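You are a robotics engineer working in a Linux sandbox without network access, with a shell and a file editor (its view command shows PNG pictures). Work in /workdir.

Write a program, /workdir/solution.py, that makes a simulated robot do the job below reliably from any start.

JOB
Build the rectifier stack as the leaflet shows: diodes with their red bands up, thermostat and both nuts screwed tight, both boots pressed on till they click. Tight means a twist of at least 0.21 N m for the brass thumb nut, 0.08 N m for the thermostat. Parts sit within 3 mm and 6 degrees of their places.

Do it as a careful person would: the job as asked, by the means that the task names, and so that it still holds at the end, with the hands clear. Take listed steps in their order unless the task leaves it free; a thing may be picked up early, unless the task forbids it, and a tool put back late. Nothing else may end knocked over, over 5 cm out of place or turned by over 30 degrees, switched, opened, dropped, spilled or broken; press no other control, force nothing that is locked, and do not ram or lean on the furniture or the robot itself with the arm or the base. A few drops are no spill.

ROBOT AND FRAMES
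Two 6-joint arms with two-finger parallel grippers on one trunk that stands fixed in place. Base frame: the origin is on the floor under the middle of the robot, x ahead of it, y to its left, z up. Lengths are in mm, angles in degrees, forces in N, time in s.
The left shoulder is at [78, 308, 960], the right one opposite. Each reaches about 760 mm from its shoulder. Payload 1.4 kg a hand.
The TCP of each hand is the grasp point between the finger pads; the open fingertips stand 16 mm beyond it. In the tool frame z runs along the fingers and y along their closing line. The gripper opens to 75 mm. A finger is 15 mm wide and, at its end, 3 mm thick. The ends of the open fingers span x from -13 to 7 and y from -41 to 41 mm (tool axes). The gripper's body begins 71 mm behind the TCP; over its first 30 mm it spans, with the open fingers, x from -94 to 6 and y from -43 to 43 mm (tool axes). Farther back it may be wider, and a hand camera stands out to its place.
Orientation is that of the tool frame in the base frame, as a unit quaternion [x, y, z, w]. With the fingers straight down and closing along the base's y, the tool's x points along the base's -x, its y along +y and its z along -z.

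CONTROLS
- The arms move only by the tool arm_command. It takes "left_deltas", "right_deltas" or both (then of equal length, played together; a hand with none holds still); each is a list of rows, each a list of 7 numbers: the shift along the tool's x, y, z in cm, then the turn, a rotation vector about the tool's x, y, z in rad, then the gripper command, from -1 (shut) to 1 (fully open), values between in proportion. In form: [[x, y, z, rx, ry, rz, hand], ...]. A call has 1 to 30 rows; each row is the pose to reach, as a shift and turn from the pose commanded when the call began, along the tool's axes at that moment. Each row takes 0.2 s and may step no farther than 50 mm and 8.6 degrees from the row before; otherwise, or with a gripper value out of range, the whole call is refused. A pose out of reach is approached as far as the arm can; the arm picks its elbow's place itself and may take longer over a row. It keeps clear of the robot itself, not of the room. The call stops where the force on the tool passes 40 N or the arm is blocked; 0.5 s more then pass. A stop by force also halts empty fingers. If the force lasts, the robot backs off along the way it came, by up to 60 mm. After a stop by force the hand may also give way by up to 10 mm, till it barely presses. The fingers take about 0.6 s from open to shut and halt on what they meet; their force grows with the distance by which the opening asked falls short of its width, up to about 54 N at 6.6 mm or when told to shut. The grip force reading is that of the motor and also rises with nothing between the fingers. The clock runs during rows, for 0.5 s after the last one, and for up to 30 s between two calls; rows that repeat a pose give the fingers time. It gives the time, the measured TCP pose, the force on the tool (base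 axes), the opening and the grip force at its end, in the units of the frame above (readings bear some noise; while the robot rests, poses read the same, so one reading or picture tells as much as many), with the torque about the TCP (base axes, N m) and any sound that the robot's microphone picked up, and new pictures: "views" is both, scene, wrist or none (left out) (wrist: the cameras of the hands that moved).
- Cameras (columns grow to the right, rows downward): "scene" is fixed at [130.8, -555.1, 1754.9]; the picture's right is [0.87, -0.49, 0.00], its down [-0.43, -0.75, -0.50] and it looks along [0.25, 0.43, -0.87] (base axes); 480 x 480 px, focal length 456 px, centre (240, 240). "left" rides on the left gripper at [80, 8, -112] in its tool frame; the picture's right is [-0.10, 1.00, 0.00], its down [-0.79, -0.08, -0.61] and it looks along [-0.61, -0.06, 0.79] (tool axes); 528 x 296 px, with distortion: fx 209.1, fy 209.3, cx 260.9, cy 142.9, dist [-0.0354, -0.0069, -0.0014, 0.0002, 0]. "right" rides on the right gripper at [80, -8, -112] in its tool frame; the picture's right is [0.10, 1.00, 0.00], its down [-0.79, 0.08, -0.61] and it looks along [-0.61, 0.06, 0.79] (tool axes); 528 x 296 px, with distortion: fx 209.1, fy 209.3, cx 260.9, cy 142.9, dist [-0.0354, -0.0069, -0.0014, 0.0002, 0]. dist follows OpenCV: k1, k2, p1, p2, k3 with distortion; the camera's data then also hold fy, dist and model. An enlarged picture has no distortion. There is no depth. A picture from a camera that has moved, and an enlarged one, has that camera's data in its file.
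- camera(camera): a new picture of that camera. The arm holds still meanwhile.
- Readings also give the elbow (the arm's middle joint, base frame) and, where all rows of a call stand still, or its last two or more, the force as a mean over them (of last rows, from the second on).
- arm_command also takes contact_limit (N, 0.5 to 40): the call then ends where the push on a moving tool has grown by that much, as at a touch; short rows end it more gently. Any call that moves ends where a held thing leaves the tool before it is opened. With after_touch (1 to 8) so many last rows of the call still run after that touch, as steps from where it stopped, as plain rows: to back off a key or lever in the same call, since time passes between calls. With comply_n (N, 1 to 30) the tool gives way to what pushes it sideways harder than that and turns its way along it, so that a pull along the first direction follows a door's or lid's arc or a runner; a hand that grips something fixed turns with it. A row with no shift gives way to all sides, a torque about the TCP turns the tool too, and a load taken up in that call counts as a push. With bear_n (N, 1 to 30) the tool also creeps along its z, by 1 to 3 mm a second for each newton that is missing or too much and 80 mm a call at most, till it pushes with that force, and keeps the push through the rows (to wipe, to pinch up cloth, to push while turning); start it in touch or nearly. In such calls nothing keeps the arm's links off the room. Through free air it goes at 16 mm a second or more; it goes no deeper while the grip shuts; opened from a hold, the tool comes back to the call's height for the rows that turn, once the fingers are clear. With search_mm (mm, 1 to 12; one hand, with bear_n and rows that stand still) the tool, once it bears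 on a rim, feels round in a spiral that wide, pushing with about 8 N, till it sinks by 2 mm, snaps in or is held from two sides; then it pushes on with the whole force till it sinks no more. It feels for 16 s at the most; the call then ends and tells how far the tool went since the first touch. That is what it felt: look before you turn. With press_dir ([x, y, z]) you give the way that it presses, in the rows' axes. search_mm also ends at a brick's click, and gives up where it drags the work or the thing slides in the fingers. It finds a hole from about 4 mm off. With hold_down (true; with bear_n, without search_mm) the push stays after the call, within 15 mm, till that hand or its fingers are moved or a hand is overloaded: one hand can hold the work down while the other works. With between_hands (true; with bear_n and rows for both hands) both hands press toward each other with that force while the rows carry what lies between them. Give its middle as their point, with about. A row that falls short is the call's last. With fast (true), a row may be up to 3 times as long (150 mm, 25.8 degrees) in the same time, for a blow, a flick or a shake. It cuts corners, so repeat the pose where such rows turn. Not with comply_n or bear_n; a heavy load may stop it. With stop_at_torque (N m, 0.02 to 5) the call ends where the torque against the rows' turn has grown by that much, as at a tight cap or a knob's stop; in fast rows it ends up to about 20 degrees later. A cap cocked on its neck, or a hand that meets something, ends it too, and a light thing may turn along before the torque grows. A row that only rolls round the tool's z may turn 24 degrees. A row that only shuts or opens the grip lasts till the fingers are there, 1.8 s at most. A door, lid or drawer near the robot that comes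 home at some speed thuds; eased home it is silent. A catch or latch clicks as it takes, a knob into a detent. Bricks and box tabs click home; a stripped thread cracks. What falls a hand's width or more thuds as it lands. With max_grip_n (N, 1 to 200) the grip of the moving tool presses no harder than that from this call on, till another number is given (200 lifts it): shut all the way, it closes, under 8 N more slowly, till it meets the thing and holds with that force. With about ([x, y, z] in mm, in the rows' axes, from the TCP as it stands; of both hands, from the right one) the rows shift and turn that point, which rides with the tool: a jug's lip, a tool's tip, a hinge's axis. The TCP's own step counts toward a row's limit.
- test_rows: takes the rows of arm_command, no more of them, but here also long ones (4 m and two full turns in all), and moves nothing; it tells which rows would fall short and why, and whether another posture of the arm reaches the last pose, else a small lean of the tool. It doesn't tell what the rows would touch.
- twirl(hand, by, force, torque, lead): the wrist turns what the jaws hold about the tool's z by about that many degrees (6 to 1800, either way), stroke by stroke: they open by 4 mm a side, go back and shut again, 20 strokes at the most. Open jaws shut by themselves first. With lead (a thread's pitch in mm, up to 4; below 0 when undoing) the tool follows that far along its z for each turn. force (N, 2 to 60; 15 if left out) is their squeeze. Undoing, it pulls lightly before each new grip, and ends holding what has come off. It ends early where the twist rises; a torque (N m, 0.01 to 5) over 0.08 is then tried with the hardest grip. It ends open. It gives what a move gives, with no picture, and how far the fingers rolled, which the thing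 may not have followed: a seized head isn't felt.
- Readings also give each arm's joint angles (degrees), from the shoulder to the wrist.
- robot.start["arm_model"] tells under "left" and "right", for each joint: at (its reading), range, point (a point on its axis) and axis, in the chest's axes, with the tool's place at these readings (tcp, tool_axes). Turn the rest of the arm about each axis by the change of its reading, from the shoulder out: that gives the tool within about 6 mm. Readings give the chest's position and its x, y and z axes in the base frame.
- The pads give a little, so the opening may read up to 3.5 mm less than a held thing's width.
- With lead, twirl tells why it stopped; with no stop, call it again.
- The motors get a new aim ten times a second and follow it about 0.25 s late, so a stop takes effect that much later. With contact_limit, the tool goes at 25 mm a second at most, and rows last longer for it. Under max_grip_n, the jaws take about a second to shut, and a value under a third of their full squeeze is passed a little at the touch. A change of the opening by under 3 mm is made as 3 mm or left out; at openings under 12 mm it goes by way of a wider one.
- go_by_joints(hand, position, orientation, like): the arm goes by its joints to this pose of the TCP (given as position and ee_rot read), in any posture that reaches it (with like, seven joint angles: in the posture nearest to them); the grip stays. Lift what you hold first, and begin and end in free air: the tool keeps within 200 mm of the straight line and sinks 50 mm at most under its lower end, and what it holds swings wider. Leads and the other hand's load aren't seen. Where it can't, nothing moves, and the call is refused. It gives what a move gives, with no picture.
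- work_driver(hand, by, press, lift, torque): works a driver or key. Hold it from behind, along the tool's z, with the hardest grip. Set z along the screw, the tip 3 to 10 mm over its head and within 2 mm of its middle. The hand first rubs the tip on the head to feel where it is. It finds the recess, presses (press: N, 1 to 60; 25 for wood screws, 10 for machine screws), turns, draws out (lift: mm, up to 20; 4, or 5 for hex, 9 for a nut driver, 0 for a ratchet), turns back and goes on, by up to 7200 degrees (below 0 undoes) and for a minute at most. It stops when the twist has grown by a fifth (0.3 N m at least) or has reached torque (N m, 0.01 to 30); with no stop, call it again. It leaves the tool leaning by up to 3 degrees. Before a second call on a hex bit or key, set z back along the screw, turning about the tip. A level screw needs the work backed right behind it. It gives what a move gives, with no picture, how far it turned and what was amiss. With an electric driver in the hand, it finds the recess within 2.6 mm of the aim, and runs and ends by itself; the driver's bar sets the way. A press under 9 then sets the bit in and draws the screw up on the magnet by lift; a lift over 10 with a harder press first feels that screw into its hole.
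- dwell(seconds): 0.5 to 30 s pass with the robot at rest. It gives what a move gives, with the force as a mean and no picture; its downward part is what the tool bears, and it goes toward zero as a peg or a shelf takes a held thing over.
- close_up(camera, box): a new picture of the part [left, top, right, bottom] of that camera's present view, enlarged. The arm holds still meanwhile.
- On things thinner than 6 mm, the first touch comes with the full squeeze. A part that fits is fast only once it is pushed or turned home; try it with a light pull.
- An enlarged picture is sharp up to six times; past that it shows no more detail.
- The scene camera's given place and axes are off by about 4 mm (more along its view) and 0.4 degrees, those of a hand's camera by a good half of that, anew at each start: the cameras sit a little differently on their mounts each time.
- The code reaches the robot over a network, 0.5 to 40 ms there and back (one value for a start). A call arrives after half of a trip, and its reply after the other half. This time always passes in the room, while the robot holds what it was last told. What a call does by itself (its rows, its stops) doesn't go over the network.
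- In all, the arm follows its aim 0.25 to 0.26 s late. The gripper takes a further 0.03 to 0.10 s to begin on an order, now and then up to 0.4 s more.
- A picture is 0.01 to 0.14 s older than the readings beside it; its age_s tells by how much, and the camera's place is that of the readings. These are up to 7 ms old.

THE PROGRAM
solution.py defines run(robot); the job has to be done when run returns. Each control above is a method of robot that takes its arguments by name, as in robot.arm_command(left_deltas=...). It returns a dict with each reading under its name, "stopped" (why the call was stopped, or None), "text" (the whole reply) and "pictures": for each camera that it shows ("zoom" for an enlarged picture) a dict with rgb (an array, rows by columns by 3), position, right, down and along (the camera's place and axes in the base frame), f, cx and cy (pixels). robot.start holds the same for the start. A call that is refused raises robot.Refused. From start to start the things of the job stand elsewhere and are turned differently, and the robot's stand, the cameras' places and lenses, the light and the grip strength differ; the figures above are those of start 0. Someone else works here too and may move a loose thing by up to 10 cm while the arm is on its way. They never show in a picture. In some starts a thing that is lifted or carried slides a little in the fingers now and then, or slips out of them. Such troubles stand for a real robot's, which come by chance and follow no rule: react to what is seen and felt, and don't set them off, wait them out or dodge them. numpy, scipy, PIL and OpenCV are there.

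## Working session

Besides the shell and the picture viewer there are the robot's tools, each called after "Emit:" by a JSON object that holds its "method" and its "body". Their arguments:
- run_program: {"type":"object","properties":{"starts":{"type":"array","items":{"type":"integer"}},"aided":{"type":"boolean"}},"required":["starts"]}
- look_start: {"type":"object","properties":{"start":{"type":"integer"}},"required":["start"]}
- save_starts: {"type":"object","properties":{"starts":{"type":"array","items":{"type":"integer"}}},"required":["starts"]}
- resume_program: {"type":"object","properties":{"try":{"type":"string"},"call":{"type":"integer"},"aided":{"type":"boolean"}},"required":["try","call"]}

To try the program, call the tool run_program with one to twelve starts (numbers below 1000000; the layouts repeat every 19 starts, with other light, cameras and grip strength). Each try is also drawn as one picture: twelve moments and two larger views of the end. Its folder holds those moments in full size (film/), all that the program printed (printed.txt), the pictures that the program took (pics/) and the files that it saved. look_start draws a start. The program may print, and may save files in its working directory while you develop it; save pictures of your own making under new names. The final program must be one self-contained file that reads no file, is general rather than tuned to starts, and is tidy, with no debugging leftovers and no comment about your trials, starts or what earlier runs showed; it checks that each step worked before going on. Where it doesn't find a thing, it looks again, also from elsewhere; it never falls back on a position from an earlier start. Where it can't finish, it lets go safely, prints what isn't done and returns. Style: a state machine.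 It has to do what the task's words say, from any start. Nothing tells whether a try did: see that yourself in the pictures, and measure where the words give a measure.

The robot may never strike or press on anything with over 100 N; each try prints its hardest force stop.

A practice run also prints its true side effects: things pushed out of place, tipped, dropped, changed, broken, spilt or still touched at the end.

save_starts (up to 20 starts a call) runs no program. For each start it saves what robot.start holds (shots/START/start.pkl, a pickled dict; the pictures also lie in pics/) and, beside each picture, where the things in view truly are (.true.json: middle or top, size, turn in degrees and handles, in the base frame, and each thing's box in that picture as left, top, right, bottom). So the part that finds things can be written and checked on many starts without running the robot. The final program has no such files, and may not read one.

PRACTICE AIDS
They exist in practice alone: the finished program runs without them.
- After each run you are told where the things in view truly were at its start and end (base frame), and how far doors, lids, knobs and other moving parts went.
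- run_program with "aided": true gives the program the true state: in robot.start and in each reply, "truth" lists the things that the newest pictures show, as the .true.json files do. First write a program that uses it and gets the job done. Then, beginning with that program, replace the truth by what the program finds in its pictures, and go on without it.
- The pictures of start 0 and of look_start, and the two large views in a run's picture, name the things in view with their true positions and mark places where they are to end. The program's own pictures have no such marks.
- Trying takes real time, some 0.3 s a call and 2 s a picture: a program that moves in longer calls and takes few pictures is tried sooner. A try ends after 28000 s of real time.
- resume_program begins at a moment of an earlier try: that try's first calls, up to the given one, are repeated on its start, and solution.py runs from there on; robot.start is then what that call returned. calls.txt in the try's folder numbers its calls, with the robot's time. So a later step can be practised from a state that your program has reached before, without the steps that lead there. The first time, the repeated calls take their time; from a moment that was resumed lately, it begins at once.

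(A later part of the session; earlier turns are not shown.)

```bash
cd /workdir/dev; cat find.py
```

```text
# ------------------------------------------------------------ finding parts

MAP_LOW, MAP_HIGH, MAP_CELL = np.array([140.0, -860.0]), np.array([900.0, 860.0]), 4.0


def colour_map(view, colour):
    """How well each pixel has the named colour, from 0 to 1."""
    if colour not in view.colours:
        if 'hsv' not in view.colours:
            view.colours['hsv'] = cv2.split(cv2.cvtColor(view.smooth * view.arm.balance / 255, cv2.COLOR_RGB2HSV))
        h, s, v = view.colours['hsv']

        def hue(middle, half, fade=5):
            return ramp(np.abs((h - middle + 180) % 360 - 180), half + fade, half)

        def white():
            size = int(view.f / 12) | 1
            low = v * (1 - s)
            return ramp(s, 0.34, 0.22) * ramp(cv2.morphologyEx(low, cv2.MORPH_TOPHAT, np.ones((size, size))), 0.07, 0.25)

        view.colours[colour] = {
            'green': lambda: hue(140, 25, 20) * ramp(s, 0.1, 0.25),
            'red': lambda: hue(1, 11) * ramp(s, 0.2, 0.36),
            'copper': lambda: np.maximum(hue(26, 9) * ramp(s, 0.4, 0.55), hue(42, 22) * ramp(v, 0.88, 0.96)),
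            'orange': lambda: hue(25, 10) * ramp(s, 0.55, 0.68),
            'brass': lambda: hue(50, 13) * ramp(s + ramp(v, 0.85, 1) * 0.25, 0.25, 0.4),
            'blue': lambda: hue(222, 15, 10) * ramp(s, 0.35, 0.48),
            'purple': lambda: hue(273, 18, 10) * ramp(s, 0.18, 0.32),
            'slate': lambda: hue(228, 25, 25) * ramp(s, 0.04, 0.12) * ramp(s, 0.55, 0.42),
            'grey': lambda: ramp(s, 0.24, 0.14) * ramp(v, 0.25, 0.38),
            'pale': lambda: ramp(s, 0.36, 0.22) * ramp(v, 0.15, 0.28),
            'black': lambda: ramp(v, 0.42, 0.28) * ramp(v * s, 0.12, 0.07),
            'mat': lambda: np.maximum(colour_map(view, 'green'), ramp(v, 0.62, 0.72) * ramp(s, 0.3, 0.2)),
            'white': white,
        }[colour]().astype(np.float32)
    return view.colours[colour]


class Chart:
    """A map from above of the table, or of a floor higher up, made of some views."""

    def __init__(self, views, low, high, cell, others=(), floor=TABLE_Z):
        self.views, self.low, self.cell, self.floor = views, np.asarray(low, float), cell, floor
        self.size = tuple(int(n) for n in np.ceil((np.asarray(high) - self.low) / cell))
        self.layers = {}
        coarse = (self.size[0] // 3 + 1, self.size[1] // 3 + 1)
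        xs, ys = ((np.arange(n) + 0.5) * full / n * cell for n, full in zip(coarse, self.size))
        pts = np.stack([*np.meshgrid(xs + low[0], ys + low[1]), np.full(coarse[::-1], floor + 12)], -1).reshape(-1, 3)
        self.weights = []
        for view in views:
            ray = pts - view.eye
            distance = np.linalg.norm(ray, axis=1)
            weight = (-ray[:, 2] / distance) ** 3 * (min(view.f, 400) / distance) ** 2
            for shape, T in others:
                weight[shape.hides(apply(inv(T), view.eye), apply(inv(T), pts), 3.0)] = 0
            self.weights.append(cv2.resize(weight.reshape(coarse[::-1]).astype(np.float32), self.size))

    def warp(self, view, image, z):
        K = np.array([[view.f, 0, view.centre[0]], [0, view.f, view.centre[1]], [0, 0, 1]])
        H = K @ view.T[:3, :3].T @ np.c_[(self.cell, 0, 0), (0, self.cell, 0), np.r_[self.low, self.floor + z] - view.eye]
        front = H[2, 0] * np.arange(self.size[0]) + H[2, 1] * np.arange(self.size[1])[:, None] + H[2, 2] > 30
        return cv2.warpPerspective(image, H, self.size, flags=cv2.INTER_LINEAR | cv2.WARP_INVERSE_MAP) * front

    def layer(self, colour, z):
        """The share of the views that show the colour at that height; None gives their total weight."""
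        key = (colour, 4 * round(z / 4))
        if key not in self.layers:
            total = np.zeros(self.size[::-1], np.float32)
            for view, weight in zip(self.views, self.weights):
                clear = (~view.blocked).astype(np.float32)
                total += weight * self.warp(view, clear * colour_map(view, colour) if colour else clear, key[1])
            self.layers[key] = total if colour is None else total / (self.layer(None, z) + 1e-3)
        return self.layers[key]

    def share(self, colour, marks):
        """For each cell, the mean of the colour over the marks laid out from that cell."""
        pad = int(np.abs(marks[:, :2]).max() / self.cell) + 2
        total, padded = 0, {}
        for x, y, z in marks:
            if z not in padded:
                padded[z] = np.pad(self.layer(colour, z), pad)
            i, j = pad + round(y / self.cell), pad + round(x / self.cell)
            total = total + padded[z][i:i + self.size[1], j:j + self.size[0]]
        return total / len(marks)

    def candidates(self, look, count):
        """Where on the table the look matches best: (score, pose of the look's frame)."""
        best, best_turn = np.zeros(self.size[::-1], np.float32), np.zeros(self.size[::-1])
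        for turn in np.arange(look.turns) * 2 * np.pi / look.turns:
            R = rot_z(turn).T
            score = look_score(look, lambda colour, marks: self.share(colour, marks @ R), self.floor)
            best_turn[score > best] = turn
            best = np.maximum(best, score)
        best = cv2.GaussianBlur(best, (0, 0), 0.8)
        span = int(0.8 * np.linalg.norm(look.halo[:, :2], axis=1).min() / self.cell)
        tops = np.argwhere((best >= cv2.dilate(best, np.ones((2 * span + 1,) * 2))) & (best > 0.1))
        tops = tops[np.argsort(-best[tops[:, 0], tops[:, 1]])[:count]]
        return [(best[i, j], pose(rot_z(best_turn[i, j]), np.r_[self.low + self.cell * np.array([j, i]), self.floor]))
                for i, j in tops]


def look_score(look, share, floor):
    """A look's match from 0 to 1, given a measure of each colour over marks."""
    core = sum(np.sqrt(share(colour, marks) + 1e-4) for colour, marks in look.marks) / len(look.marks)
    ground = 0.5 + 0.5 * share('green', look.halo) if floor < TABLE_Z + 25 else 0.9
    return core ** 2 * (1 - share(look.marks[0][0], look.halo)) * ground


class Thing:
    """One part and where it is taken to be."""

    def __init__(self, kind, T, quality=0.0):
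        self.kind, self.T, self.quality = kind, T, quality
        self.built, self.place, self.turned = False, None, 0.0

    @property
    def lying(self):
        return self.T[2, 2] < 0.7

    @property
    def middle(self):
        return apply(self.T, [0, 0, self.kind.height / 2])

    @property
    def look(self):
        return min(self.kind.looks, key=lambda look: abs(look.rest[2, 2] - self.T[2, 2]))

    @property
    def corners(self):
        return apply(self.T, np.vstack(self.kind.shape.hulls()))

    def beside(self, pts):
        """How far points are from the part as seen from above."""
        if self.kind.radius:
            size = np.hypot(self.kind.radius, self.kind.height / 2) if self.lying else self.kind.radius
            return np.linalg.norm(pts[..., :2] - self.middle[:2], axis=-1) - size
        local = apply(inv(self.T), pts * (1, 1, 0) + self.T[2, 3] * UP)
        return self.kind.shape.distance(local * (1, 1, 0) + 2 * UP)

    def clearance(self, pts):
        """How far points are from the part and from the space under it."""
        local = apply(inv(self.T), pts)
        if self.kind.radius is None:
            local[..., 2] = np.maximum(local[..., 2], 2)
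        return self.kind.shape.distance(local)


def settled(kind, T):
    """The same pose with a round part's spin taken out."""
    if kind.radius is None:
        return T
    axis = T[:3, 2]
    x = np.array([1.0, 0, 0]) if abs(axis[2]) > 0.7 else -UP
    x = unit(x - axis * (x @ axis))
    return pose(np.c_[x, np.cross(axis, x), axis], T[:3, 3])


def rested(kind, T, eye):
    """A fitted pose put onto what the part lies on, and how far above that the camera has it.

    A picture tells least of a small part's distance, so a steep line of sight takes up most of the difference.
    """
    low = Thing(kind, T).corners[:, 2].min() - TABLE_Z
    rise = min((low - floor for floor in (0, PLATE_Z) + (REST_Z,) * (kind is WASHER)), key=abs)
    if abs(rise) > 5 or kind.radius is None and low > 0:
        return settled(kind, T), 0.0
    ray = unit(T[:3, 3] - eye)
    slide = -rise * ray[2] * ray * bool(kind.radius)
    return settled(kind, shifted(T, slide - (rise + slide[2]) * UP)), rise + slide[2]


def colour_score(views, look, T, others=()):
    """How well the views show the look's colours on a part at pose T."""
    frame = T @ inv(look.rest)

    def share(colour, marks):
        pts, values = apply(frame, marks), [0.4]
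        for view in views:
            ok = view.shows(pts) & ~hidden(view.eye, pts, others)
            values += list(view.sample(view.project(pts)[0], colour_map(view, colour))[ok])
        return np.average(values, weights=[0.5] + [1] * (len(values) - 1))

    return look_score(look, share, frame[2, 3])


def tint_weight(views, kind, others, T):
    """From a half to 1, as the views show the tints of a part at pose T."""
    if not kind.tints:
        return 1.0
    pts, values = apply(T, np.vstack([circle(0.7 * kind.radius, z * kind.height) for z in (0.3, 0.6, 0.9)])), [0.15]
    for view in views:
        px = view.project(pts)[0]
        tinted = np.max([view.sample(px, colour_map(view, colour)) for colour in kind.tints], 0)
        values += list(tinted[view.shows(pts) & ~hidden(view.eye, pts, others)])
    return 0.5 + 0.5 * ramp(np.mean(values), 0.03, 0.28)


def covered(view, shape, T):
    """The pixels that a shape's solids cover."""
    cover = np.zeros((view.height, view.width), np.uint8)
    for hull in shape.hulls():
        px, depth = view.project(apply(T, hull))
        if depth.min() > 15:
            cv2.fillConvexPoly(cover, cv2.convexHull(np.clip(16 * px, -1e5, 1e5).round().astype(np.int32)), 1, shift=4)
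    return cover > 0


def locate_part(views, kind, guess, sigma, pivot=None, others=(), reach=25, **options):
    """Like locate, with the part's tints. One fin looks like the next, so the upper heat sink is also tried whole fins farther."""
    fit = locate(views, kind.shape, guess, sigma, pivot, others, reach, trust=partial(tint_weight, views, kind, others), **options)
    if kind is not COOLER or fit.share < 0.3 or sigma[0] < 1:
        return fit

    def worth(f):
        black = sum((colour_map(view, 'black') - 0.5)[covered(view, kind.shape, f.T) & ~view.blocked].sum() for view in views)
        return (f.share - 0.4) * f.count + black / 5

    fits = [refine(views, kind.shape, fit.T @ pose(None, (k * FIN_PITCH, 0, 0)), (1, 1, 1, 1, 1, 1), fit.pivot, others, reaches=(2, 2))
            for k in range(-2, 3)]
    return max(fits, key=worth)


def best_views(views, pts, others, count):
    """The views that show the points largest and from above."""
    def worth(view):
        ray = pts.mean(0) - view.eye
        seen = (view.shows(pts) & ~hidden(view.eye, pts, others)).mean()
        return seen ** 2 * view.f / np.linalg.norm(ray) * np.sqrt(max(-unit(ray)[2], 0))

    ranked = sorted(((worth(view), k) for k, view in enumerate(views)), reverse=True)
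    return [views[k] for w, k in ranked[:count] if w > 0.3 * ranked[0][0]]


def fit_thing(views, kind, look, frame, others, shift=5.0, turns=(0,)):
    """Fit a part that rests near `frame` in the look's way, from each of the turns about the vertical."""
    pts = apply(frame, np.vstack([look.halo * (0.7, 0.7, 1)] + [marks for _, marks in look.marks]))
    views = best_views(views, pts, others, 4)
    if not views:
        return None
    pivot = apply(frame @ look.rest, [0, 0, kind.height / 2])
    spin = 15 if look.rest[2, 2] < 0.5 else 4
    sigma = [shift, shift, look.lift + 1, look.tilt, look.tilt, spin]
    reach = int(np.clip(1.6 * shift * views[0].f / np.linalg.norm(pivot - views[0].eye), 4, 60))
    fits = [locate_part(views, kind, frame @ pose(rot_z(np.radians(turn))) @ look.rest, sigma, pivot, others, reach, tries=2)
            for turn in turns]
    fit = max(fits, key=lambda f: f.merit)
    T = rested(kind, fit.T, views[0].eye)[0]
    return Thing(kind, T, np.sqrt(max(fit.merit, 0) * colour_score(views, look, T, others)))


def overlaps(thing, others):
    inner = thing.middle + np.r_[circle(0.5 * (thing.kind.radius or 20), 0, 4), [[0, 0, 0]]]
    return any((other.beside(inner) < 2).mean() > 0.5 for other in others
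               if other.kind is not WASHER_REST and thing.middle[2] < max(other.middle[2] + other.kind.height / 2, TABLE_Z + 40))


def find_things(views, wanted, known, areas):
    """Find the wanted parts ({kind: how many}) beside the known ones, in areas given by two corners and a floor."""
    found = []
    tall = [(thing.kind.shape, thing.T) for thing in known if thing.kind is BASE or thing.built]
    for long_parts in (True, False):
        kinds = [kind for kind, count in wanted.items() if count and (kind.radius is None) == long_parts]
        options = []
        for low, high, floor in areas if kinds else ():
            chart = Chart(views, low, high, 4 if long_parts else 2.5, tall, floor)
            for kind, look in ((kind, look) for kind in kinds for look in kind.looks):
                frames = [frame for score, frame in chart.candidates(look, 12)
                          if score > 0.2 and not overlaps(Thing(kind, frame @ look.rest), known + found)]
                turns = (0, 60, 120, 180, 240, 300) if look.rest[2, 2] < 0.5 else (0,)
                things = [fit_thing(views, kind, look, frame, tall, turns=turns) for frame in frames[:wanted[kind] + 2]]
                least = 0.42 if floor == TABLE_Z else 0.68 if kind in (BLUE_BOOT, RED_BOOT) else 0.52
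                options += [thing for thing in things if thing and thing.quality > least]
        for thing in sorted(options, key=lambda thing: -thing.quality):
            if sum(other.kind is thing.kind for other in found) < wanted[thing.kind] and not overlaps(thing, known + found):
                found.append(thing)
    return found


def levelled(T, point=(0, 0, PLATE_Z)):
    """The base's pose stood flat on the table, with one of its points kept in place as seen from above."""
    R = rot_z(np.arctan2(T[1, 0], T[0, 0]))
    return pose(R, np.r_[(apply(T, point) - R @ point)[:2], TABLE_Z])


def find_base(views, others=()):
    """The base's pose from views of the table, which may be some centimetres off; None if it doesn't show."""
    chart, best = Chart(views, MAP_LOW, MAP_HIGH, 6), (0.42, None)
    labels = (('blue', circle(8, PLATE_Z, 8, -88, -53)), ('red', circle(8, PLATE_Z, 8, 88, -53)))
    for _, frame in chart.candidates(BASE.looks[0], 3):
        for view in best_views(views, apply(frame, BASE.looks[0].halo), (), 3):
            for T in (frame, frame @ pose(rot_z(np.pi))):
                top = apply(T, [0, 0, PLATE_Z])
                reach = 40 * view.f / np.linalg.norm(top - view.eye)
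                fit = locate([view], BASE.shape, T, (25, 25, 15, 4, 4, 6), top, others, reach, (-12, -6, 0, 6, 12))
                seen = np.mean([view.sample(view.project(apply(fit.T, pts))[0], colour_map(view, colour)).mean()
                                for colour, pts in labels])
                best = max(best, (fit.merit * (0.6 + 0.4 * seen), fit.T), key=lambda entry: entry[0])
        if best[0] > 0.55:
            break
    return None if best[1] is None else levelled(best[1])


def white_balance(views, base):
    """The gains that make the base's bare top grey."""
    pts = apply(base, grid((-60, -20, 20, 60), (-25, 15, 55), PLATE_Z))
    colours = np.vstack([view.sample(view.project(pts)[0])[view.shows(pts)] for view in views])
    colours = colours[colours.max(1) < 240] + 1
    if len(colours) < 5:
        return np.ones(3, np.float32)
    return (1 / np.median(colours / colours.mean(1, keepdims=True), 0)).astype(np.float32)
```

```bash
cd /workdir/dev; sed -n 1,420p job.py
```

```text
# --------------------------------------------------------- the state machine

MATES = {DIODE: LOCATOR, BLUE_BOOT: LOWER_BAR, RED_BOOT: UPPER_BAR}
SLEEVE_TOP = PLATE_Z + 36
BASE_CORNERS = np.r_[grid((-120, 120), (-70, 70), 0), grid((-120, 120), (-70, 70), PLATE_Z), grid((-STUD_X, STUD_X), (0,), STUD_TOP)]
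STUD_GRIP = round_grip(4, (PLATE_Z + 27, 8))
LOOSE_RISE = {THERMOSTAT: 3, NUT: 9, BLUE_BOOT: 4, RED_BOOT: 4}
SCREW_GRIP_N = {THERMOSTAT: 40, NUT: 200}
TIGHT_NM = {THERMOSTAT: 0.16, NUT: 0.31}
NUT_PITCH, NUT_TRAVEL = 1.25, 7.8


class State(Enum):
    FIND_BASE = auto()
    CALIBRATE = auto()
    SURVEY = auto()
    SITE_BASE = auto()
    TOW = auto()
    CHOOSE_PART = auto()
    PLAN = auto()
    INSPECT = auto()
    SEARCH = auto()
    RAKE = auto()
    GRASP = auto()
    DRAG = auto()
    CARRY = auto()
    SET_DOWN = auto()
    ALIGN = auto()
    INSERT = auto()
    LOWER = auto()
    VERIFY = auto()
    SCREW = auto()
    PRESS = auto()
    RECOVER = auto()
    FINISH = auto()
    DONE = auto()


def turned(T, centre, degrees):
    return twist(T, np.r_[0, 0, 0, 0, 0, np.radians(degrees)], centre)


def ledges(kind, place):
    """The heights above its place at which a part can be caught on its way down."""
    return [entry_rise(kind, place)] + ([SLEEVE_TOP - place[2, 3]] if kind.radius is None else [])


def rise_of(kind, T, goal):
    """How far above its goal a part is: a long one at its higher end."""
    return apply(inv(goal) @ T, grid((0,) if kind.radius else (-STUD_X, STUD_X), (0,), 0))[:, 2].max()


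class Job:
    """The state machine: each state is the method of its name, which gives the next state."""

    def __init__(self, robot):
        self.robot = robot
        self.arms = [Arm(robot, hand) for hand in SIDE]
        self.scene = Scene()
        self.rng = np.random.default_rng(1)
        self.steps = list(STEPS)
        self.tries = Counter()
        self.views, self.sweeps = [], 0
        self.sited, self.pull, self.tow_way = False, None, []
        self.part = self.move = self.seated = self.trouble = None
        self.banned, self.ledges = [], []
        self.just_seen = self.fastened = self.base_lost = False
        self.rise = self.seems = 0.0

    def run(self, state=State.FIND_BASE):
        while state is not State.DONE:
            state = self.step(state)

    def step(self, state):
        try:
            return getattr(self, state.name.lower())()
        except (Trouble, self.robot.Refused) as trouble:
            self.trouble = str(trouble)
            return State.DONE if state is State.FINISH else State.RECOVER

    def again(self, what, limit):
        """Count a try at something within the step at hand; False once there have been too many."""
        self.tries[what] += 1
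        return self.tries[what] <= limit

    @property
    def arm(self):
        return self.move.arm

    @property
    def place(self):
        return self.steps[0][1]

    @property
    def goal(self):
        return self.scene.base.T @ self.place

    def approach_rise(self):
        """The height above its place to which the part is carried: more for a long one, which may sag."""
        return entry_rise(self.part.kind, self.place) + (14 if self.part.kind.radius else 24)

    # ---- moving

    def travel(self, arm, tool):
        for other in self.arms:
            if other is not arm and apart(other.aim, polar_pose(other.hand, 72, 260, 1000))[0] > 30:
                self.park(other)
        self.follow_route(arm, tool)

    def follow_route(self, arm, tool):
        arm.anchor()
        stopped = arm.run(self.scene.route(arm, tool, None if arm.hold is None else self.part))
        if stopped:
            raise Trouble(stopped)
        arm.anchor()

    def park(self, arm):
        tool = polar_pose(arm.hand, 72, 260, 1000)
        if arm.tool[2, 3] < 930 and self.scene.things:
            self.follow_route(arm, tool)
        else:
            arm.swing(tool)
        arm.adrift = True

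    def let_go(self, arm, opening, height=HOVER):
        arm.grip(opening)
        arm.hold = None
        arm.rise(height)
        arm.anchor()

    # ---- looking

    def sweep(self):
        """Views of the whole table, each time from somewhat other places."""
        views, by = [], (0, 11, -7)[self.sweeps % 3]
        self.sweeps += 1
        for arm in self.arms:
            self.park(arm)
        for arm in self.arms:
            arm.opening = 0
            for tool in ([polar_pose(arm.hand, a + by, 250, 1000) for a in (50, 20, -10, -40)]
                         + [polar_pose(arm.hand, a + by, 425, 960, 7) for a in (-44, -22, 0, 22, 44)]):
                arm.swing(tool)
                views.append(arm.picture(grow=4))
            self.park(arm)
        return views

    def look_at(self, arm, part):
        """Fit a part near where it is taken to lie; True if it shows there."""
        view, others, kind = arm.picture(part.corners, margin=16), self.scene.others(part), part.kind
        fit = Fit(part.T, -1)
        for shift, reach in ((3, 30), (9, 70)):
            sigma = (shift, shift, 1.5, 1 + 4 * part.lying, 1 + 4 * part.lying, 10) if kind.radius else (shift, shift, 2, 2, 2, 0.6 * shift)
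            wider = max((locate_part([view], kind, turned(part.T, part.middle, a), sigma, part.middle, others, reach, bred=2)
                         for a in ((0, 30, -30, 180) if part.lying else (0,))), key=lambda f: f.merit)
            fit = wider if wider.merit > fit.merit + 0.06 else fit
            if fit.merit > 0.65:
                break
        doubtful = fit.merit < (0.48 if kind.tints else 0.65)
        if fit.merit < 0.3 or doubtful and fit.merit * colour_score([view], part.look, settled(kind, fit.T), others) < 0.42 ** 2:
            return False
        part.T, self.seems = rested(kind, fit.T, view.eye)
        return True

    def find(self, views, kinds, low, high):
        """Add to the scene the missing parts of these kinds that show between two corners, on the table or on the stack."""
        scene = self.scene
        corners = scene.base.corners[:, :2]
        areas = [(low, high, TABLE_Z)]
        if self.sited and (low < corners.max(0)).all() and (corners.min(0) < high).all():
            areas += [(corners.min(0), corners.max(0), floor) for floor in scene.floors()]
        scene.things += find_things(views, {kind: kind.count - len(scene.of(kind)) for kind in kinds}, scene.things, areas)

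    def look_in_hand(self, view):
        """Fit the held part in the tool's frame; True if it shows between the fingers."""
        arm, kind = self.arm, self.part.kind
        seen = copy.copy(view)
        seen.T = inv(arm.model.fingers)
        fit = Fit(arm.hold)
        for sigma, enough in (((1.5, 1, 1.5, 2, 3, 2), 0.78), ((4, 1.5, 4, 3, 8, 2), 0.55), ((7, 2, 7, 10, 16, 3), 0)):
            wider = locate_part([seen], kind, arm.hold, sigma, np.array([0, 0, 10.0]), reach=14, tries=2, bred=3)
            fit = wider if wider.merit > fit.merit + 0.06 else fit
            if fit.merit > enough:
                break
        if fit.merit > 0.3:
            arm.hold = fit.T
        self.part.T = view.T @ arm.model.fingers @ arm.hold
        return fit.merit > 0.3

    def look_at_base(self, views, focus):
        """The base's pose as these views show it, most exact at a point of it. The scene's base follows."""
        scene, base, shape = self.scene, self.scene.base, Shape().add(BASE.shape)
        hiding = any(arm.hold is not None for arm in self.arms) and self.part.kind.radius is None
        bars = [thing for thing in scene.of(LOWER_BAR) + scene.of(UPPER_BAR) if thing.built and hiding]
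        for bar in bars:
            shape.add(bar.kind.shape, *bar.place[:3, 3])
        pivot = apply(base.T, focus)
        fit = locate(views, shape, base.T, (2.5, 2.5, 2, 0.4, 0.4, 0.8), pivot, scene.others(base, *bars), 10)
        if fit.merit < 0.7:
            wider = locate(views, shape, base.T, (6, 6, 2, 0.4, 0.4, 2), pivot, scene.others(base, *bars), 24, (0, -2, 2), bred=3)
            fit = wider if wider.merit > fit.merit + 0.04 else fit
        if fit.merit < 0.5:
            loose = [(thing.kind.shape, thing.T) for thing in scene.loose]
            wide = locate(views, shape, base.T, (30, 30, 2, 0.4, 0.4, 10), pivot, loose, 90, (0, -4, 4, -9, 9, -15, 15))
            fit = wide if wide.merit > fit.merit and wide.count > 70 else fit
        self.base_lost = fit.merit < 0.3
        if self.base_lost:
            raise Trouble('the lower heat sink is not where it was')
        self.scene.move_base(levelled(fit.T, focus))
        return fit.T

    def look_at_place(self, arm, points):
        """A close view of some points at the place in work, and the pose that this place has in it."""
        scene, place = self.scene, self.place
        wide, close = arm.picture(), arm.picture(points, margin=8)
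        focus = apply(inv(scene.base.T), points.mean(0))
        frame = self.look_at_base([wide, close], focus)
        if self.part.kind in MATES:
            mate = scene.of(MATES[self.part.kind])[0]
            fit = refine([close, wide], mate.kind.shape, frame @ mate.place, (0.8, 0.8, 0.5, 0.3, 0.3, 0.4), apply(frame, focus),
                         scene.others(mate))
            frame = fit.T @ inv(mate.place) if fit.share > 0.4 else frame
        return close, frame @ place

    # ---- states: getting to know the table

    def find_base(self):
        self.views = self.sweep()
        T = find_base(self.views)
        if T is None:
            return State.FIND_BASE if self.again('find base', 2) else self.give_up('the lower heat sink was not found')
        self.scene.things = [Thing(BASE, T)]
        return State.CALIBRATE

    def calibrate(self):
        calibration = Calibration({arm.hand: arm.model for arm in self.arms}, self.scene.base.T)
        for arm in self.arms:
            options, good = base_view_poses(arm, calibration.base, self.rng), 0
            for _ in range(min(len(options), 14)):
                tool, _ = options.pop(int(np.argmax([calibration.gain(arm.hand, T, noise) for T, noise in options])))
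                arm.swing(tool)
                doubt, top = calibration.doubt(arm.hand, arm.read()), calibration.top()
                view = arm.picture(apply(calibration.base, BASE_CORNERS), margin=10 + 2 * doubt[:3].max(), grow=4)
                reach = np.clip(2.5 * min(doubt[:3].max(), 25) * view.f / np.linalg.norm(view.eye - top), 6, 80)
                fit = locate([view], BASE.shape, calibration.base, np.minimum(2 * doubt, np.repeat([40, 8], 3)), top,
                             reach=reach, turns=(0,) if doubt[5] < 1 else (-6, -3, 0, 3, 6))
                self.views.append(view)
                if fit.share > 0.6:
                    calibration.add(arm.hand, view, fit)
                    good += 1
                if good == 9:
                    break
            if good < 4:
                self.park(arm)
                return State.FIND_BASE if self.again('find base', 2) else self.give_up('the cameras could not be calibrated')
            self.measure_fingers(arm)
            self.park(arm)
        self.scene.base.T = calibration.base
        for view in self.views:
            view.T, view.colours = view.arm.model.camera(view.read), {}
        for arm in self.arms:
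            arm.balance = white_balance([view for view in self.views if view.arm is arm], calibration.base)
        return State.SURVEY

    def measure_fingers(self, arm):
        """Where the fingertips are in the camera's frame."""
        arm.swing(polar_pose(arm.hand, 0, 300, 940, -10))
        shapes = {}
        for opening in (70, 20):
            gap = arm.grip(opening)
            view = arm.picture(apply(arm.tool, [(6, -45, 16), (6, 45, 16), (6, 0, -15)]))
            view.T, view.blocked[:] = arm.model.mount, False
            shapes[view] = finger_shape(gap)
        fit = locate(list(shapes), shapes, np.eye(4), (3, 3, 3, 0.2, 0.2, 0.2), np.array([6, 0, 10.0]), reach=24)
        if fit.share > 0.35:
            arm.model.fingers = inv(arm.model.mount) @ fit.T @ pose(None, (-0.9, 0, 2.3))

    def survey(self):
        scene = self.scene
        views, self.views = self.views or self.sweep(), []
        earlier = scene.loose
        scene.things = [thing for thing in scene.things if thing not in earlier]
        if self.sweeps > 1:
            try:
                self.look_at_base(best_views(views, apply(scene.base.T, BASE_CORNERS), (), 3), (0, 0, PLATE_Z))
            except Trouble:
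                T = find_base(views)
                if T is None:
                    raise
                scene.move_base(T)
        self.base_lost = False
        self.find(views, LOOSE_KINDS, MAP_LOW, MAP_HIGH)
        for thing in earlier:
            if len(scene.of(thing.kind)) < thing.kind.count and all(apart(thing.T, other.T)[0] > 20 for other in scene.of(thing.kind)):
                scene.things.append(thing)
        scene.add_washer_rest()
        scene.map_mat(views)
        self.part = None
        return State.SITE_BASE

    # ---- states: bringing the base within easy reach

    def site_base(self):
        if not self.sited and self.again('site', 12):
            self.pull, self.tow_way, in_the_way = plan_tow(self.scene, self.arms)
            if in_the_way:
                self.part, self.banned = in_the_way[0], []
                return State.PLAN
            if self.pull:
                return State.TOW
        if not self.sited:
            self.sited, self.tow_way = True, []
            self.tries.clear()
        return State.CHOOSE_PART

    def tow(self):
        scene, (side, shift), self.part = self.scene, self.pull, None
        stud = np.array([side * STUD_X, 0, 0])
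        tools = shifted((spins(NUT)[:, None] @ STUD_GRIP.poses).reshape(-1, 4, 4), apply(scene.base.T, stud))
        after = copy.copy(scene)
        after.things = [thing for thing in scene.things if thing.kind is not BASE] + [Thing(BASE, towed(scene.base.T, side, shift)[-1])]
        costs = [scene.hand_cost(arm, tools, STUD_GRIP.opening, [], 50) + after.hand_cost(arm, shifted(tools, shift), STUD_GRIP.opening, [], 50)
                 for arm in self.arms]
        k, g = np.unravel_index(np.argmin(costs), np.shape(costs))
        if not np.isfinite(costs[k][g]):
            self.tries['site'] = 99
            return State.SITE_BASE
        arm, tool = self.arms[k], tools[g]
        arm.opening = STUD_GRIP.opening
        self.travel(arm, shifted(tool, 50 * UP))
        before = apply(scene.base.T, stud)
        error = apply(self.look_at_base([arm.picture()], stud + STUD_TOP * UP), stud) - before
        if np.linalg.norm(error) > 15:
            return State.SURVEY
        tool = shifted(tool, error)
        if arm.line(tool, 10):
            raise Trouble('the hand met something on its way to a stud')
        if abs(arm.grip(0, max_grip_n=30) - STUD_GRIP.width) < 3:
            arm.line(shifted(tool, shift + 6 * unit(shift)), 8)
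            arm.line(shifted(arm.aim, -4 * unit(shift)), 4)
            scene.move_base(towed(scene.base.T, side, (arm.tool[:3, 3] - tool[:3, 3]) * (1, 1, 0))[-1])
        self.let_go(arm, STUD_GRIP.opening, 50)
        self.travel(arm, self.overview(arm, apply(scene.base.T, [0, 0, 0])))
        self.look_at_base([arm.picture()], stud + PLATE_Z * UP)
        return State.SITE_BASE

    def overview(self, arm, point):
        """A high tool pose from which the camera sees the table round a point."""
        away = (point - arm_base(arm.hand))[:2]
        azimuth = np.degrees(np.arctan2(away[1], away[0])) * arm.side
        return polar_pose(arm.hand, np.clip(azimuth, -55, 70), np.clip(np.linalg.norm(away) - 20, 240, 450), 930, 0)

    # ---- states: fetching a part

    def choose_part(self):
        if not self.steps:
            return State.FINISH
        kind = self.steps[0][0]
        for thing in self.scene.of(kind):
            if thing.built and thing.place is self.place:
                self.part, self.fastened, self.rise = thing, False, 0.0
                return State.SCREW
        options = sorted((thing for thing in self.scene.of(kind) if not thing.built), key=lambda thing: apart(thing.T, self.goal)[0])
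        if not options:
            return State.SURVEY if self.again('survey', 3) else self.give_up('no %s was found' % kind.name)
        self.part, self.banned = options[self.tries['no way'] % len(options)], []
        return State.PLAN

    def plan(self):
        scene, part = self.scene, self.part
        if not self.again('plan', 24 if self.sited else 40):
            return self.give_up('the %s could not be brought to its place' % part.kind.name)
        if self.sited:
            carrying = partial(plan_move, goal=self.goal, lift=self.approach_rise(), banned=self.banned, stir=max(self.tries['plan'] - 5, 0))
        else:
            carrying = partial(plan_move, goal=None, keep_clear=[Thing(BASE, T) for T in self.tow_way], banned=self.banned)
        planners = [carrying, plan_pinch, plan_rake]
        first = min(len(self.banned) // 2, 2) if min(reaches(part.middle)) > 600 else 0
        for planner, elbow in product(planners[first:] + planners[:first], (EASY_ELBOW, STRETCHED_ELBOW)):
            for arm in self.arms:
                arm.model.least_elbow = elbow
            move = planner(scene, self.arms, part)
            if move:
                self.move = move
                return State.INSPECT
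        if not self.sited:
            self.tries['site'] = 99
            return State.SITE_BASE
        if not self.again('no way', 3):
            return self.give_up('no grasp was found for the %s' % part.kind.name)
        others = [thing for thing in scene.of(part.kind) if not thing.built]
        return State.CHOOSE_PART if self.tries['no way'] % len(others) else State.SURVEY

    def inspect(self):
        """Go over the part, and set the grasp by a close look."""
        arm, move, part = self.arm, self.move, self.part
        arm.opening = move.grip.opening
        hover, then = arm.over(move.tool, HOVER), State.RAKE if move.purpose == 'rake' else State.GRASP
        blind = DECK.hides((hover @ arm.model.mount)[:3, 3], part.corners).any()
        seen, self.just_seen = self.just_seen and (blind or max(np.divide(apart(arm.tool, hover), (40, 20))) < 1), False
        if not seen:
            arm.opening = FULL_GAP if blind else arm.opening
            self.travel(arm, plan_look(self.scene, arm, part) if blind else hover)
            before = Thing(part.kind, part.T)
            if not self.look_at(arm, part):
                self.banned.append(move.tool)
                return State.SEARCH
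            if part.kind.radius and not (part.lying and move.grip.carries):
                tool = shifted(move.tool, part.middle - before.middle)
            else:
                tool = part.T @ inv(before.T) @ move.tool
            distance, angle = apart(tool, move.tool)
            if distance > 12 or angle > 25 or np.isinf(self.scene.hand_cost(arm, tool[None], move.grip.opening, [part], 25)[0]):
                self.just_seen = True
                return State.PLAN
            move.tool = tool
        if seen or blind:
            arm.opening = move.grip.opening
            self.travel(arm, arm.over(move.tool, HOVER))
```

```bash
cd /workdir/dev; sed -n 421,830p job.py
```

```text
        return then

    def search(self):
        """Look round the place where the part was last, from three sides."""
        arm, part, scene = self.arm, self.part, self.scene
        if not self.again('search', 14):
            return self.give_up('the %s could not be made out' % part.kind.name)
        views, middle = [arm.picture()], part.middle
        azimuth = np.degrees(np.arctan2(*(middle - arm_base(arm.hand))[1::-1])) * arm.side
        radius = reach(arm.hand, middle)
        arm.opening = 0
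        for by in (-14, 14):
            self.travel(arm, polar_pose(arm.hand, np.clip(azimuth + by, -55, 70), np.clip(radius - 110, 240, 450), 930, 7))
            views.append(arm.picture(grow=4))
        scene.things.remove(part)
        known = list(scene.things)
        self.find(views, [part.kind], middle[:2] - 170, middle[:2] + 170)
        found = [thing for thing in scene.things if thing not in known]
        if not found:
            self.part = None
            return State.SURVEY
        self.part = min(found, key=lambda thing: np.linalg.norm(thing.middle - middle))
        if np.linalg.norm(self.part.middle - middle) > 10:
            self.banned = []
        return State.PLAN if self.sited else State.SITE_BASE

    def rake(self):
        """Draw the part nearer under a fingertip, which the wrist bears down."""
        arm, part, tool = self.arm, self.part, shifted(self.move.tool, self.seems * UP)
        shift = (self.move.target[:3, 3] - part.T[:3, 3]) * (1, 1, 0)
        pressing = [arm.model.nodded(shifted(tool, share * shift), 6) for share in np.linspace(0, 1, 5)]
        if not arm.line(tool, 8) and not arm.line(pressing[0], 4):
            arm.run(arm.rows(pressing, 4))
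            arm.line(shifted(tool, shift), 4)
            part.T = shifted(part.T, shift)
        self.let_go(arm, 0)
        self.banned = []
        return State.SEARCH

    def grasp(self):
        """Come down round the part, feeling for what it lies on where the fingertips go that low, and grip it."""
        arm, move, part, tool = self.arm, self.move, self.part, shifted(self.move.tool, self.seems * UP)
        tips = apply(inv(part.T) @ move.tool, PAD_END)[:, 2].min()
        arm.lags, feel = [], abs(tips) < 1 and not part.lying
        for height, step in ((5, 10),) + (((-1.5, 4), (-4, 2.5)) if feel else ((0, 4),)):
            if height > -2:
                arm.note_lag()
            missed = arm.line(arm.toward(shifted(tool, height * UP)), step)
            over = arm.tool[2, 3] - tool[2, 3]
            missed = missed or apart(arm.tool, shifted(tool, np.clip(over, min(height, 0), max(height, 0)) * UP))[0] > 4 + max(height, 0) / 2
            if missed or height < 0 and over > height + 1.5:
                break
        error = apply(inv(tool), arm.tool[:3, 3])
        if missed or not self.fits_grip(arm.grip(0, max_grip_n=30 if part.kind.radius else 200)):
            self.banned.append(move.tool)
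            self.let_go(arm, move.grip.opening)
            return State.PLAN if len(self.banned) % 2 else State.SEARCH
        arm.hold = shifted(inv(move.tool) @ part.T, -error * (1, 0, 1))
        if move.purpose == 'drag':
            return State.DRAG
        if arm.rise(30, 8) or not self.fits_grip(arm.gap):
            raise Trouble('the %s did not come up' % part.kind.name)
        return State.CARRY

    def fits_grip(self, gap):
        return -5 < gap - self.move.grip.width < 3.5 + self.move.grip.play

    def drag(self):
        arm, move, part = self.arm, self.move, self.part
        shift = (move.target[:3, 3] - part.T[:3, 3]) * (1, 1, 0)
        start = arm.tool
        arm.line(shifted(arm.aim, shift + (start[2, 3] - arm.aim[2, 3] + 0.5) * UP), 6)
        part.T = shifted(part.T, (arm.tool[:3, 3] - start[:3, 3]) * (1, 1, 0))
        self.let_go(arm, move.grip.opening)
        self.banned = []
        return State.SEARCH

    def carry(self):
        arm, move, part = self.arm, self.move, self.part
        self.look_in_hand(arm.picture(Thing(part.kind, arm.tool @ arm.hold).corners, margin=10))
        if move.purpose != 'build':
            return State.SET_DOWN
        self.ledges, self.fastened = ledges(part.kind, self.place), False
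        tool, cost = self.best_spin(self.goal, self.approach_rise())
        if np.isinf(cost):
            move.target = None
            return State.SET_DOWN
        self.travel(arm, shifted(tool, self.approach_rise() * UP))
        arm.lags = []
        arm.note_lag()
        self.tries['tap'] = 0
        return State.ALIGN

    def best_spin(self, target, lift, near=None):
        """Of the tool poses that have the held part at a target, the best or the nearest to another, and its cost."""
        arm, part = self.arm, self.part
        turns = pose(rot(np.radians(np.arange(360))[:, None] * UP)) if near is not None and part.kind.radius else spins(part.kind)
        tools = target @ turns @ inv(arm.hold)
        if near is not None:
            tools = min(tools, key=lambda T: apart(T, near)[1])[None]
        opening, balls = self.move.grip.opening, hand_balls(arm.hand, self.move.grip.opening)
        sinks = Thing(part.kind, target).corners[:, 2].min() - (apply_all(tools, balls[:, :3])[..., 2] - balls[:, 3]).min(1)
        rises = np.clip(sinks, 0, self.move.grip.sink + 4) + 1.5
        costs = self.scene.hand_cost(arm, shifted(tools, np.outer(rises, UP)), opening, [part], lift, 20)
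        return tools[costs.argmin()], costs.min()

    def release_height(self, tool):
        """How far above a tool pose the fingers keep off what is below them."""
        balls = hand_balls(self.arm.hand, self.move.grip.width + 4)
        heights = np.arange(0, 12, 0.5)
        pts = apply(tool, balls[:, :3]) + heights[:, None, None] * UP
        return heights[np.argmax(self.scene.clearance(pts, balls[:, 3], [self.part]).min(1) > -0.3)]

    def set_down(self):
        """Put the held part on the table: where the move has it go, else at any free place."""
        arm, move, part = self.arm, self.move, self.part
        tool, cost = (None, np.inf) if move.target is None else self.best_spin(move.target, 30)
        if np.isinf(cost):
            poses, prices = relay_poses(self.scene, part, [Thing(BASE, T) for T in self.tow_way])
            options = [(*self.best_spin(T, 30), price + np.linalg.norm(T[:2, 3] - (400, arm.tool[1, 3])) / 100)
                       for T, price in zip(poses, prices)]
            tool, cost, _ = min(options, key=lambda option: option[1] + option[2], default=(None, np.inf, 0))
        if np.isinf(cost):
            raise Trouble('there is no room to put down the %s' % part.kind.name)
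        target = tool @ arm.hold
        self.travel(arm, shifted(tool, 30 * UP))
        self.look_in_hand(arm.picture(Thing(part.kind, arm.tool @ arm.hold).corners, margin=10))
        tool = self.best_spin(target, 30, tool)[0]
        tool = shifted(tool, self.release_height(tool) * UP)
        arm.lags = []
        for height, step in ((5, 10), (-0.7, 2.5)):
            arm.note_lag()
            if arm.line(arm.toward(shifted(tool, height * UP)), step):
                break
        part.T = settled(part.kind, target)
        self.let_go(arm, move.grip.opening)
        self.banned = []
        if self.base_lost:
            return State.SURVEY
        if not self.look_at(arm, part):
            return State.SEARCH
        return State.PLAN if self.sited else State.SITE_BASE

    # ---- states: building it in

    def align(self):
        """Look at the held part and at what it goes on, and work out where the hand has it in its place."""
        arm, part, ledge = self.arm, self.part, self.ledges[0]
        if not self.fits_grip(arm.gap):
            raise Trouble('the %s slipped out' % part.kind.name)
        part.T = arm.tool @ arm.hold
        entry = self.goal[:3, 3] + np.outer((ledge, max(ledge - 25, 0)), UP)
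        view, goal = self.look_at_place(arm, np.r_[part.corners, entry])
        self.look_in_hand(view)
        self.seated = self.best_spin(goal, ledge, arm.tool)[0]
        distance, angle = apart(arm.tool, shifted(self.seated, self.height() * UP))
        if (distance > 6 or angle > 4) and self.again('align', 8):
            self.hover(ledge + 9)
            return State.ALIGN
        return State.INSERT

    def height(self):
        """How far the hand is above where it has the part in its place."""
        return self.arm.tool[2, 3] - self.seated[2, 3]

    def posed(self, height, aside=(0, 0), roll=0.0, yaw=0.0):
        """The tool pose with the held part at a height above its place: beside it, rolled about its length, turned."""
        hold = self.arm.hold
        return self.seated @ hold @ pose(rot_z(np.radians(yaw)) @ rot_x(-np.radians(roll)), (*aside, height)) @ inv(hold)

    def sink(self, tool, step):
        stopped = self.arm.line(self.arm.toward(tool), step)
        if stopped:
            raise Trouble(stopped)

    def hover(self, *place):
        """Take the held part to a pose in free air."""
        tool = self.posed(*place)
        self.sink(tool, 6)
        distance, angle = apart(self.arm.tool, tool)
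        if distance > 9 or angle > 4:
            raise Trouble('the %s is caught' % self.part.kind.name)
        self.arm.note_lag()

    def wiggle(self, ledge):
        """Work a long part over the sleeves: rolled, so that they meet the low sides of its holes first."""
        arm, k = self.arm, np.arange(60)
        way = max((1, -1), key=lambda way: min(arm.model.slack(self.posed(ledge + 4, roll=11 * way), arm.gap), 15))
        self.hover(ledge + 4, (0, 2.5 * way), 11 * way)
        sway = ramp(k, 59, 50)[:, None] * np.c_[3.5 * np.sin(0.487 * k), way * (5 * np.cos(0.785 * k) - 2), np.sin(0.338 * k)]
        heights, rolls = ledge + np.interp(k, (0, 44, 59), (1.8, -2.6, -7)), 11 * way * ramp(k, 56, 40)
        stopped = arm.run([arm.model.command(arm.toward(self.posed(height, (x, y), roll, yaw)))
                           for height, roll, (x, y, yaw) in zip(heights, rolls, sway)])
        if stopped:
            raise Trouble(stopped)

    def insert(self):
        """Try the part on the next ledge, each time a little elsewhere, till it goes past."""
        arm, part, ledge = self.arm, self.part, self.ledges[0]
        depths = (5, 9) if part.kind in (COLLAR, WASHER) else (5,)
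        sight = unit(SIGHT @ arm.hold[:3, :3] * (1, 1, 0))
        for _ in range(3 if part.kind.radius else 1):
            if not self.again('tap', 15 if part.kind.radius else 8):
                raise Trouble('the %s does not go on' % part.kind.name)
            count = max(self.tries['tap'] - 2, 0) * bool(part.kind.radius)
            aside = np.sqrt(count) * (0.65 * np.cos(2.4 * count) * sight + 0.4 * np.sin(2.4 * count) * np.cross(UP, sight))[:2]
            if part.kind.radius is None and len(self.ledges) == 1:
                self.wiggle(ledge)
            else:
                self.hover(ledge + 3, aside)
                for depth in depths:
                    self.sink(self.posed(ledge - depth, aside), 2)
                    if self.height() > ledge - depth + 2.5:
                        break
            height = self.height()
            if part.kind.radius is None and height < ledge - 2:
                goal = self.seated @ arm.hold
                self.look_in_hand(arm.picture(Thing(part.kind, arm.tool @ arm.hold).corners, margin=8))
                height = rise_of(part.kind, part.T, goal)
            if height < ledge - depths[-1] + 2.5:
                self.ledges.pop(0)
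                self.seated, self.tries['tap'] = self.posed(0, aside), 0
                if not self.ledges:
                    return State.LOWER
                break
        self.hover(self.ledges[0] + 7)
        return State.ALIGN

    def lower(self):
        """Take the part down till it rests or is held up, and let go of it."""
        arm, part = self.arm, self.part
        end = max(self.release_height(self.seated), LOOSE_RISE.get(part.kind, 0) - 0.5)
        start = self.height()
        for height in np.linspace(start, end, int(max(start - end, 0) / 9) + 2)[1:] if start > end else ():
            self.sink(self.posed(height), 4)
            if self.height() > height + 3:
                break
        entry = entry_rise(part.kind, self.place)
        if part.kind.radius and self.height() > max(entry - 10, end + 5) and self.again('held up', 3):
            self.ledges = [entry]
            self.hover(entry + 7)
            return State.ALIGN
        part.T, part.turned, self.rise = self.goal, 0.0, LOOSE_RISE.get(part.kind, 0)
        self.let_go(arm, self.move.grip.width + 9, max(entry - self.height(), 30))
        return State.VERIFY

    def look_at_seat(self, arm):
        """Fit the part at its place; gives the fit, and how far above and beside the place it is."""
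        part, loose = self.part, self.rise
        view, goal = self.look_at_place(arm, np.r_[part.corners, part.corners + 10 * UP])
        others = self.scene.others(part)
        fit = locate_part([view], part.kind, shifted(goal, loose * UP), (0.6, 0.6, 2, 1, 1, 0.4), None, others, 10, bred=2)
        if fit.merit < 0.6:
            rises = (0, 6) + tuple(ledges(part.kind, self.place))
            wide = max((locate_part([view], part.kind, shifted(goal, rise * UP), (1.5, 1.5, 5, 5, 5, 1), None, others, 30, bred=2)
                        for rise in rises), key=lambda f: f.merit)
            fit = wide if wide.merit > fit.merit + 0.1 else fit
        return fit, rise_of(part.kind, fit.T, goal), np.linalg.norm((fit.T - goal)[:2, 3])

    def verify(self):
        """See how the part sits at its place, and choose what it still needs."""
        arm, part = self.arm, self.part
        if not self.again('verify', 12):
            return self.give_up('the %s does not sit right' % part.kind.name)
        part.T, part.place, part.built = self.goal, self.place, False
        look = fit, rise, aside = self.look_at_seat(arm)
        if fit.merit < 0.45 or rise > self.rise + 3 or aside > 3.5:
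            arm.opening = FULL_GAP
            self.travel(arm, plan_look(self.scene, arm, part))
            fit, rise, aside = max(self.look_at_seat(arm), look, key=lambda look: look[0].merit * min(look[0].count, 60))
        if fit.merit < 0.3:
            return State.SEARCH
        if rise > LOOSE_RISE.get(part.kind, 0) + 3 or aside > 3.5:
            part.T, self.banned = settled(part.kind, fit.T), []
            return State.PLAN
        if self.fastened and rise > 3.5:
            self.fastened, part.turned = False, max(NUT_TRAVEL - rise, 0) * 360 / NUT_PITCH
        part.built, self.rise = True, rise
        if part.kind in LOOSE_RISE and not self.fastened:
            return State.SCREW if part.kind in TIGHT_NM else State.PRESS
        self.steps.pop(0)
        self.tries.clear()
        self.part = None
        for arm in self.arms:
            arm.shunned = []
        return State.CHOOSE_PART

    def approach(self, arm, tool, grip):
        """Bring an empty hand over a pose at the part in its place; gives that pose as a fresh look has it."""
        if arm is None:
            raise Trouble('no hand gets at the %s' % self.part.kind.name)
        self.move, arm.opening = Move(arm, grip, tool, None, 'fasten', 0), grip.opening
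        before = self.goal
        self.travel(arm, shifted(tool, HOVER * UP))
        return shifted(tool, self.look_at_place(arm, self.part.corners)[1][:3, 3] - before[:3, 3])

    def screw(self):
        """Turn the part stroke by stroke till it holds the twist asked for.

        The first nut is only run down at first: tightened alone, it would tilt the stack.
        """
        part, kind = self.part, self.part.kind
        grip, tight = GRIPS[kind][0], TIGHT_NM[kind]
        arm, planned, half = plan_strokes(self.scene, self.arms, part, self.goal, grip.opening)
        centre = self.goal[:3, 3]
        tool = self.approach(arm, planned, grip)
        centre = centre + tool[:3, 3] - planned[:3, 3]

        def turn(first, last, step):
            angles = np.linspace(first, last, int(abs(last - first) / step) + 2)
            return [arm.model.command(shifted(turned(tool, centre, a), (1 + a / half / 2) * UP)) for a in angles]

        def angle():
            return np.degrees(rotvec(arm.aim[:3, :3] @ tool[:3, :3].T)[2])

        if arm.line(shifted(tool, UP), 8):
            raise Trouble('the hand met something on its way to the %s' % kind.name)
        for_now, stops = any(place is self.place for _, place in self.steps[1:]), 0
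        limit = (NUT_TRAVEL - 0.6) * 360 / NUT_PITCH if for_now else part.turned + 3600
        while part.turned < limit - 10 and stops < 40:
            back = [arm.commanded] + turn(angle(), half, 20)
            arm.play(back + back[-1:] * 4, [grip.width + 9] * (len(back) + 2) + [0, 0], fast=True, max_grip_n=SCREW_GRIP_N[kind])
            if not self.fits_grip(arm.gap):
                raise Trouble('the fingers missed the %s' % kind.name)
            end = max(half - (limit - part.turned), -half)
            stopped = arm.run(turn(half, end, 8)[1:], stop_at_torque=tight * min(0.7 + 0.08 * stops, 1.1))
            if stopped:
                arm.run(turn(angle(), angle() - 14, 4)[1:])
            part.turned += half - angle()
            stops += bool(stopped) or abs(arm.torque[2]) > tight
            if stops > 1 and abs(arm.torque[2]) > tight:
                break
        else:
            if not for_now:
                raise Trouble('the %s does not get tight' % kind.name)
        self.fastened, self.rise = True, 0.0
        self.let_go(arm, grip.width + 9, 30)
        return State.VERIFY

    def press(self):
        """Push the part down with the shut fingertips till it clicks."""
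        arm, tool = plan_press(self.scene, self.arms, self.part)
        tool = self.approach(arm, tool, FINGERTIP)
        for height in np.arange(3, -14, -2.5):
            stopped = arm.line(shifted(tool, height * UP), 8 if height == 3 else 2.5)
            self.fastened |= arm.heard('snap')
            if stopped or self.fastened or arm.tool[2, 3] - arm.aim[2, 3] > 9:
                break
        self.rise *= not self.fastened
        self.let_go(arm, 0, 45)
        return State.VERIFY

    # ---- states: trouble, and the end

    def give_up(self, reason):
        self.trouble = reason
        return State.FINISH

    def recover(self):
        """Get the hands free and clear, then find out where the part in work is."""
        if not self.again('recover', 8):
            return State.FINISH
        part = self.part
        if self.move:
            self.arm.shunned.append(self.arm.tool)
        for arm in self.arms:
            arm.model.least_elbow = EASY_ELBOW
            if arm.hold is not None:
                part.T = arm.tool @ arm.hold
                if self.fits_grip(arm.gap):
                    arm.line(shifted(arm.tool, 30 * UP), 6)
                    if self.move.purpose == 'build' and not self.base_lost and self.again('anew', 1):
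                        return State.CARRY
                    self.move.target, self.move.purpose = None, 'relay'
                    return State.SET_DOWN
                arm.hold = None
            if arm.tool[2, 3] < 900:
                self.let_go(arm, self.move.grip.opening if part and self.move else arm.gap + 10, 45)
        if part is None or self.move is None or self.base_lost:
            return State.SURVEY
        at_place = part.kind is self.steps[0][0] and np.linalg.norm(part.T[:2, 3] - self.goal[:2, 3]) < 12
        return State.VERIFY if at_place else State.SEARCH

    def finish(self):
        if self.steps:
            print('Stopped: %s.' % self.trouble)
            print('Not done: ' + ', '.join(dict.fromkeys(kind.name for kind, _ in self.steps)))
        else:
            print('The rectifier stack is built.')
        if self.move and self.arm.hold is not None:
            self.move.target = None
            self.step(State.SET_DOWN)
        for arm in self.arms:
            if arm.hold is not None:
                self.let_go(arm, FULL_GAP)
            self.park(arm)
        return State.DONE


def run(robot):
    Job(robot).run()
```

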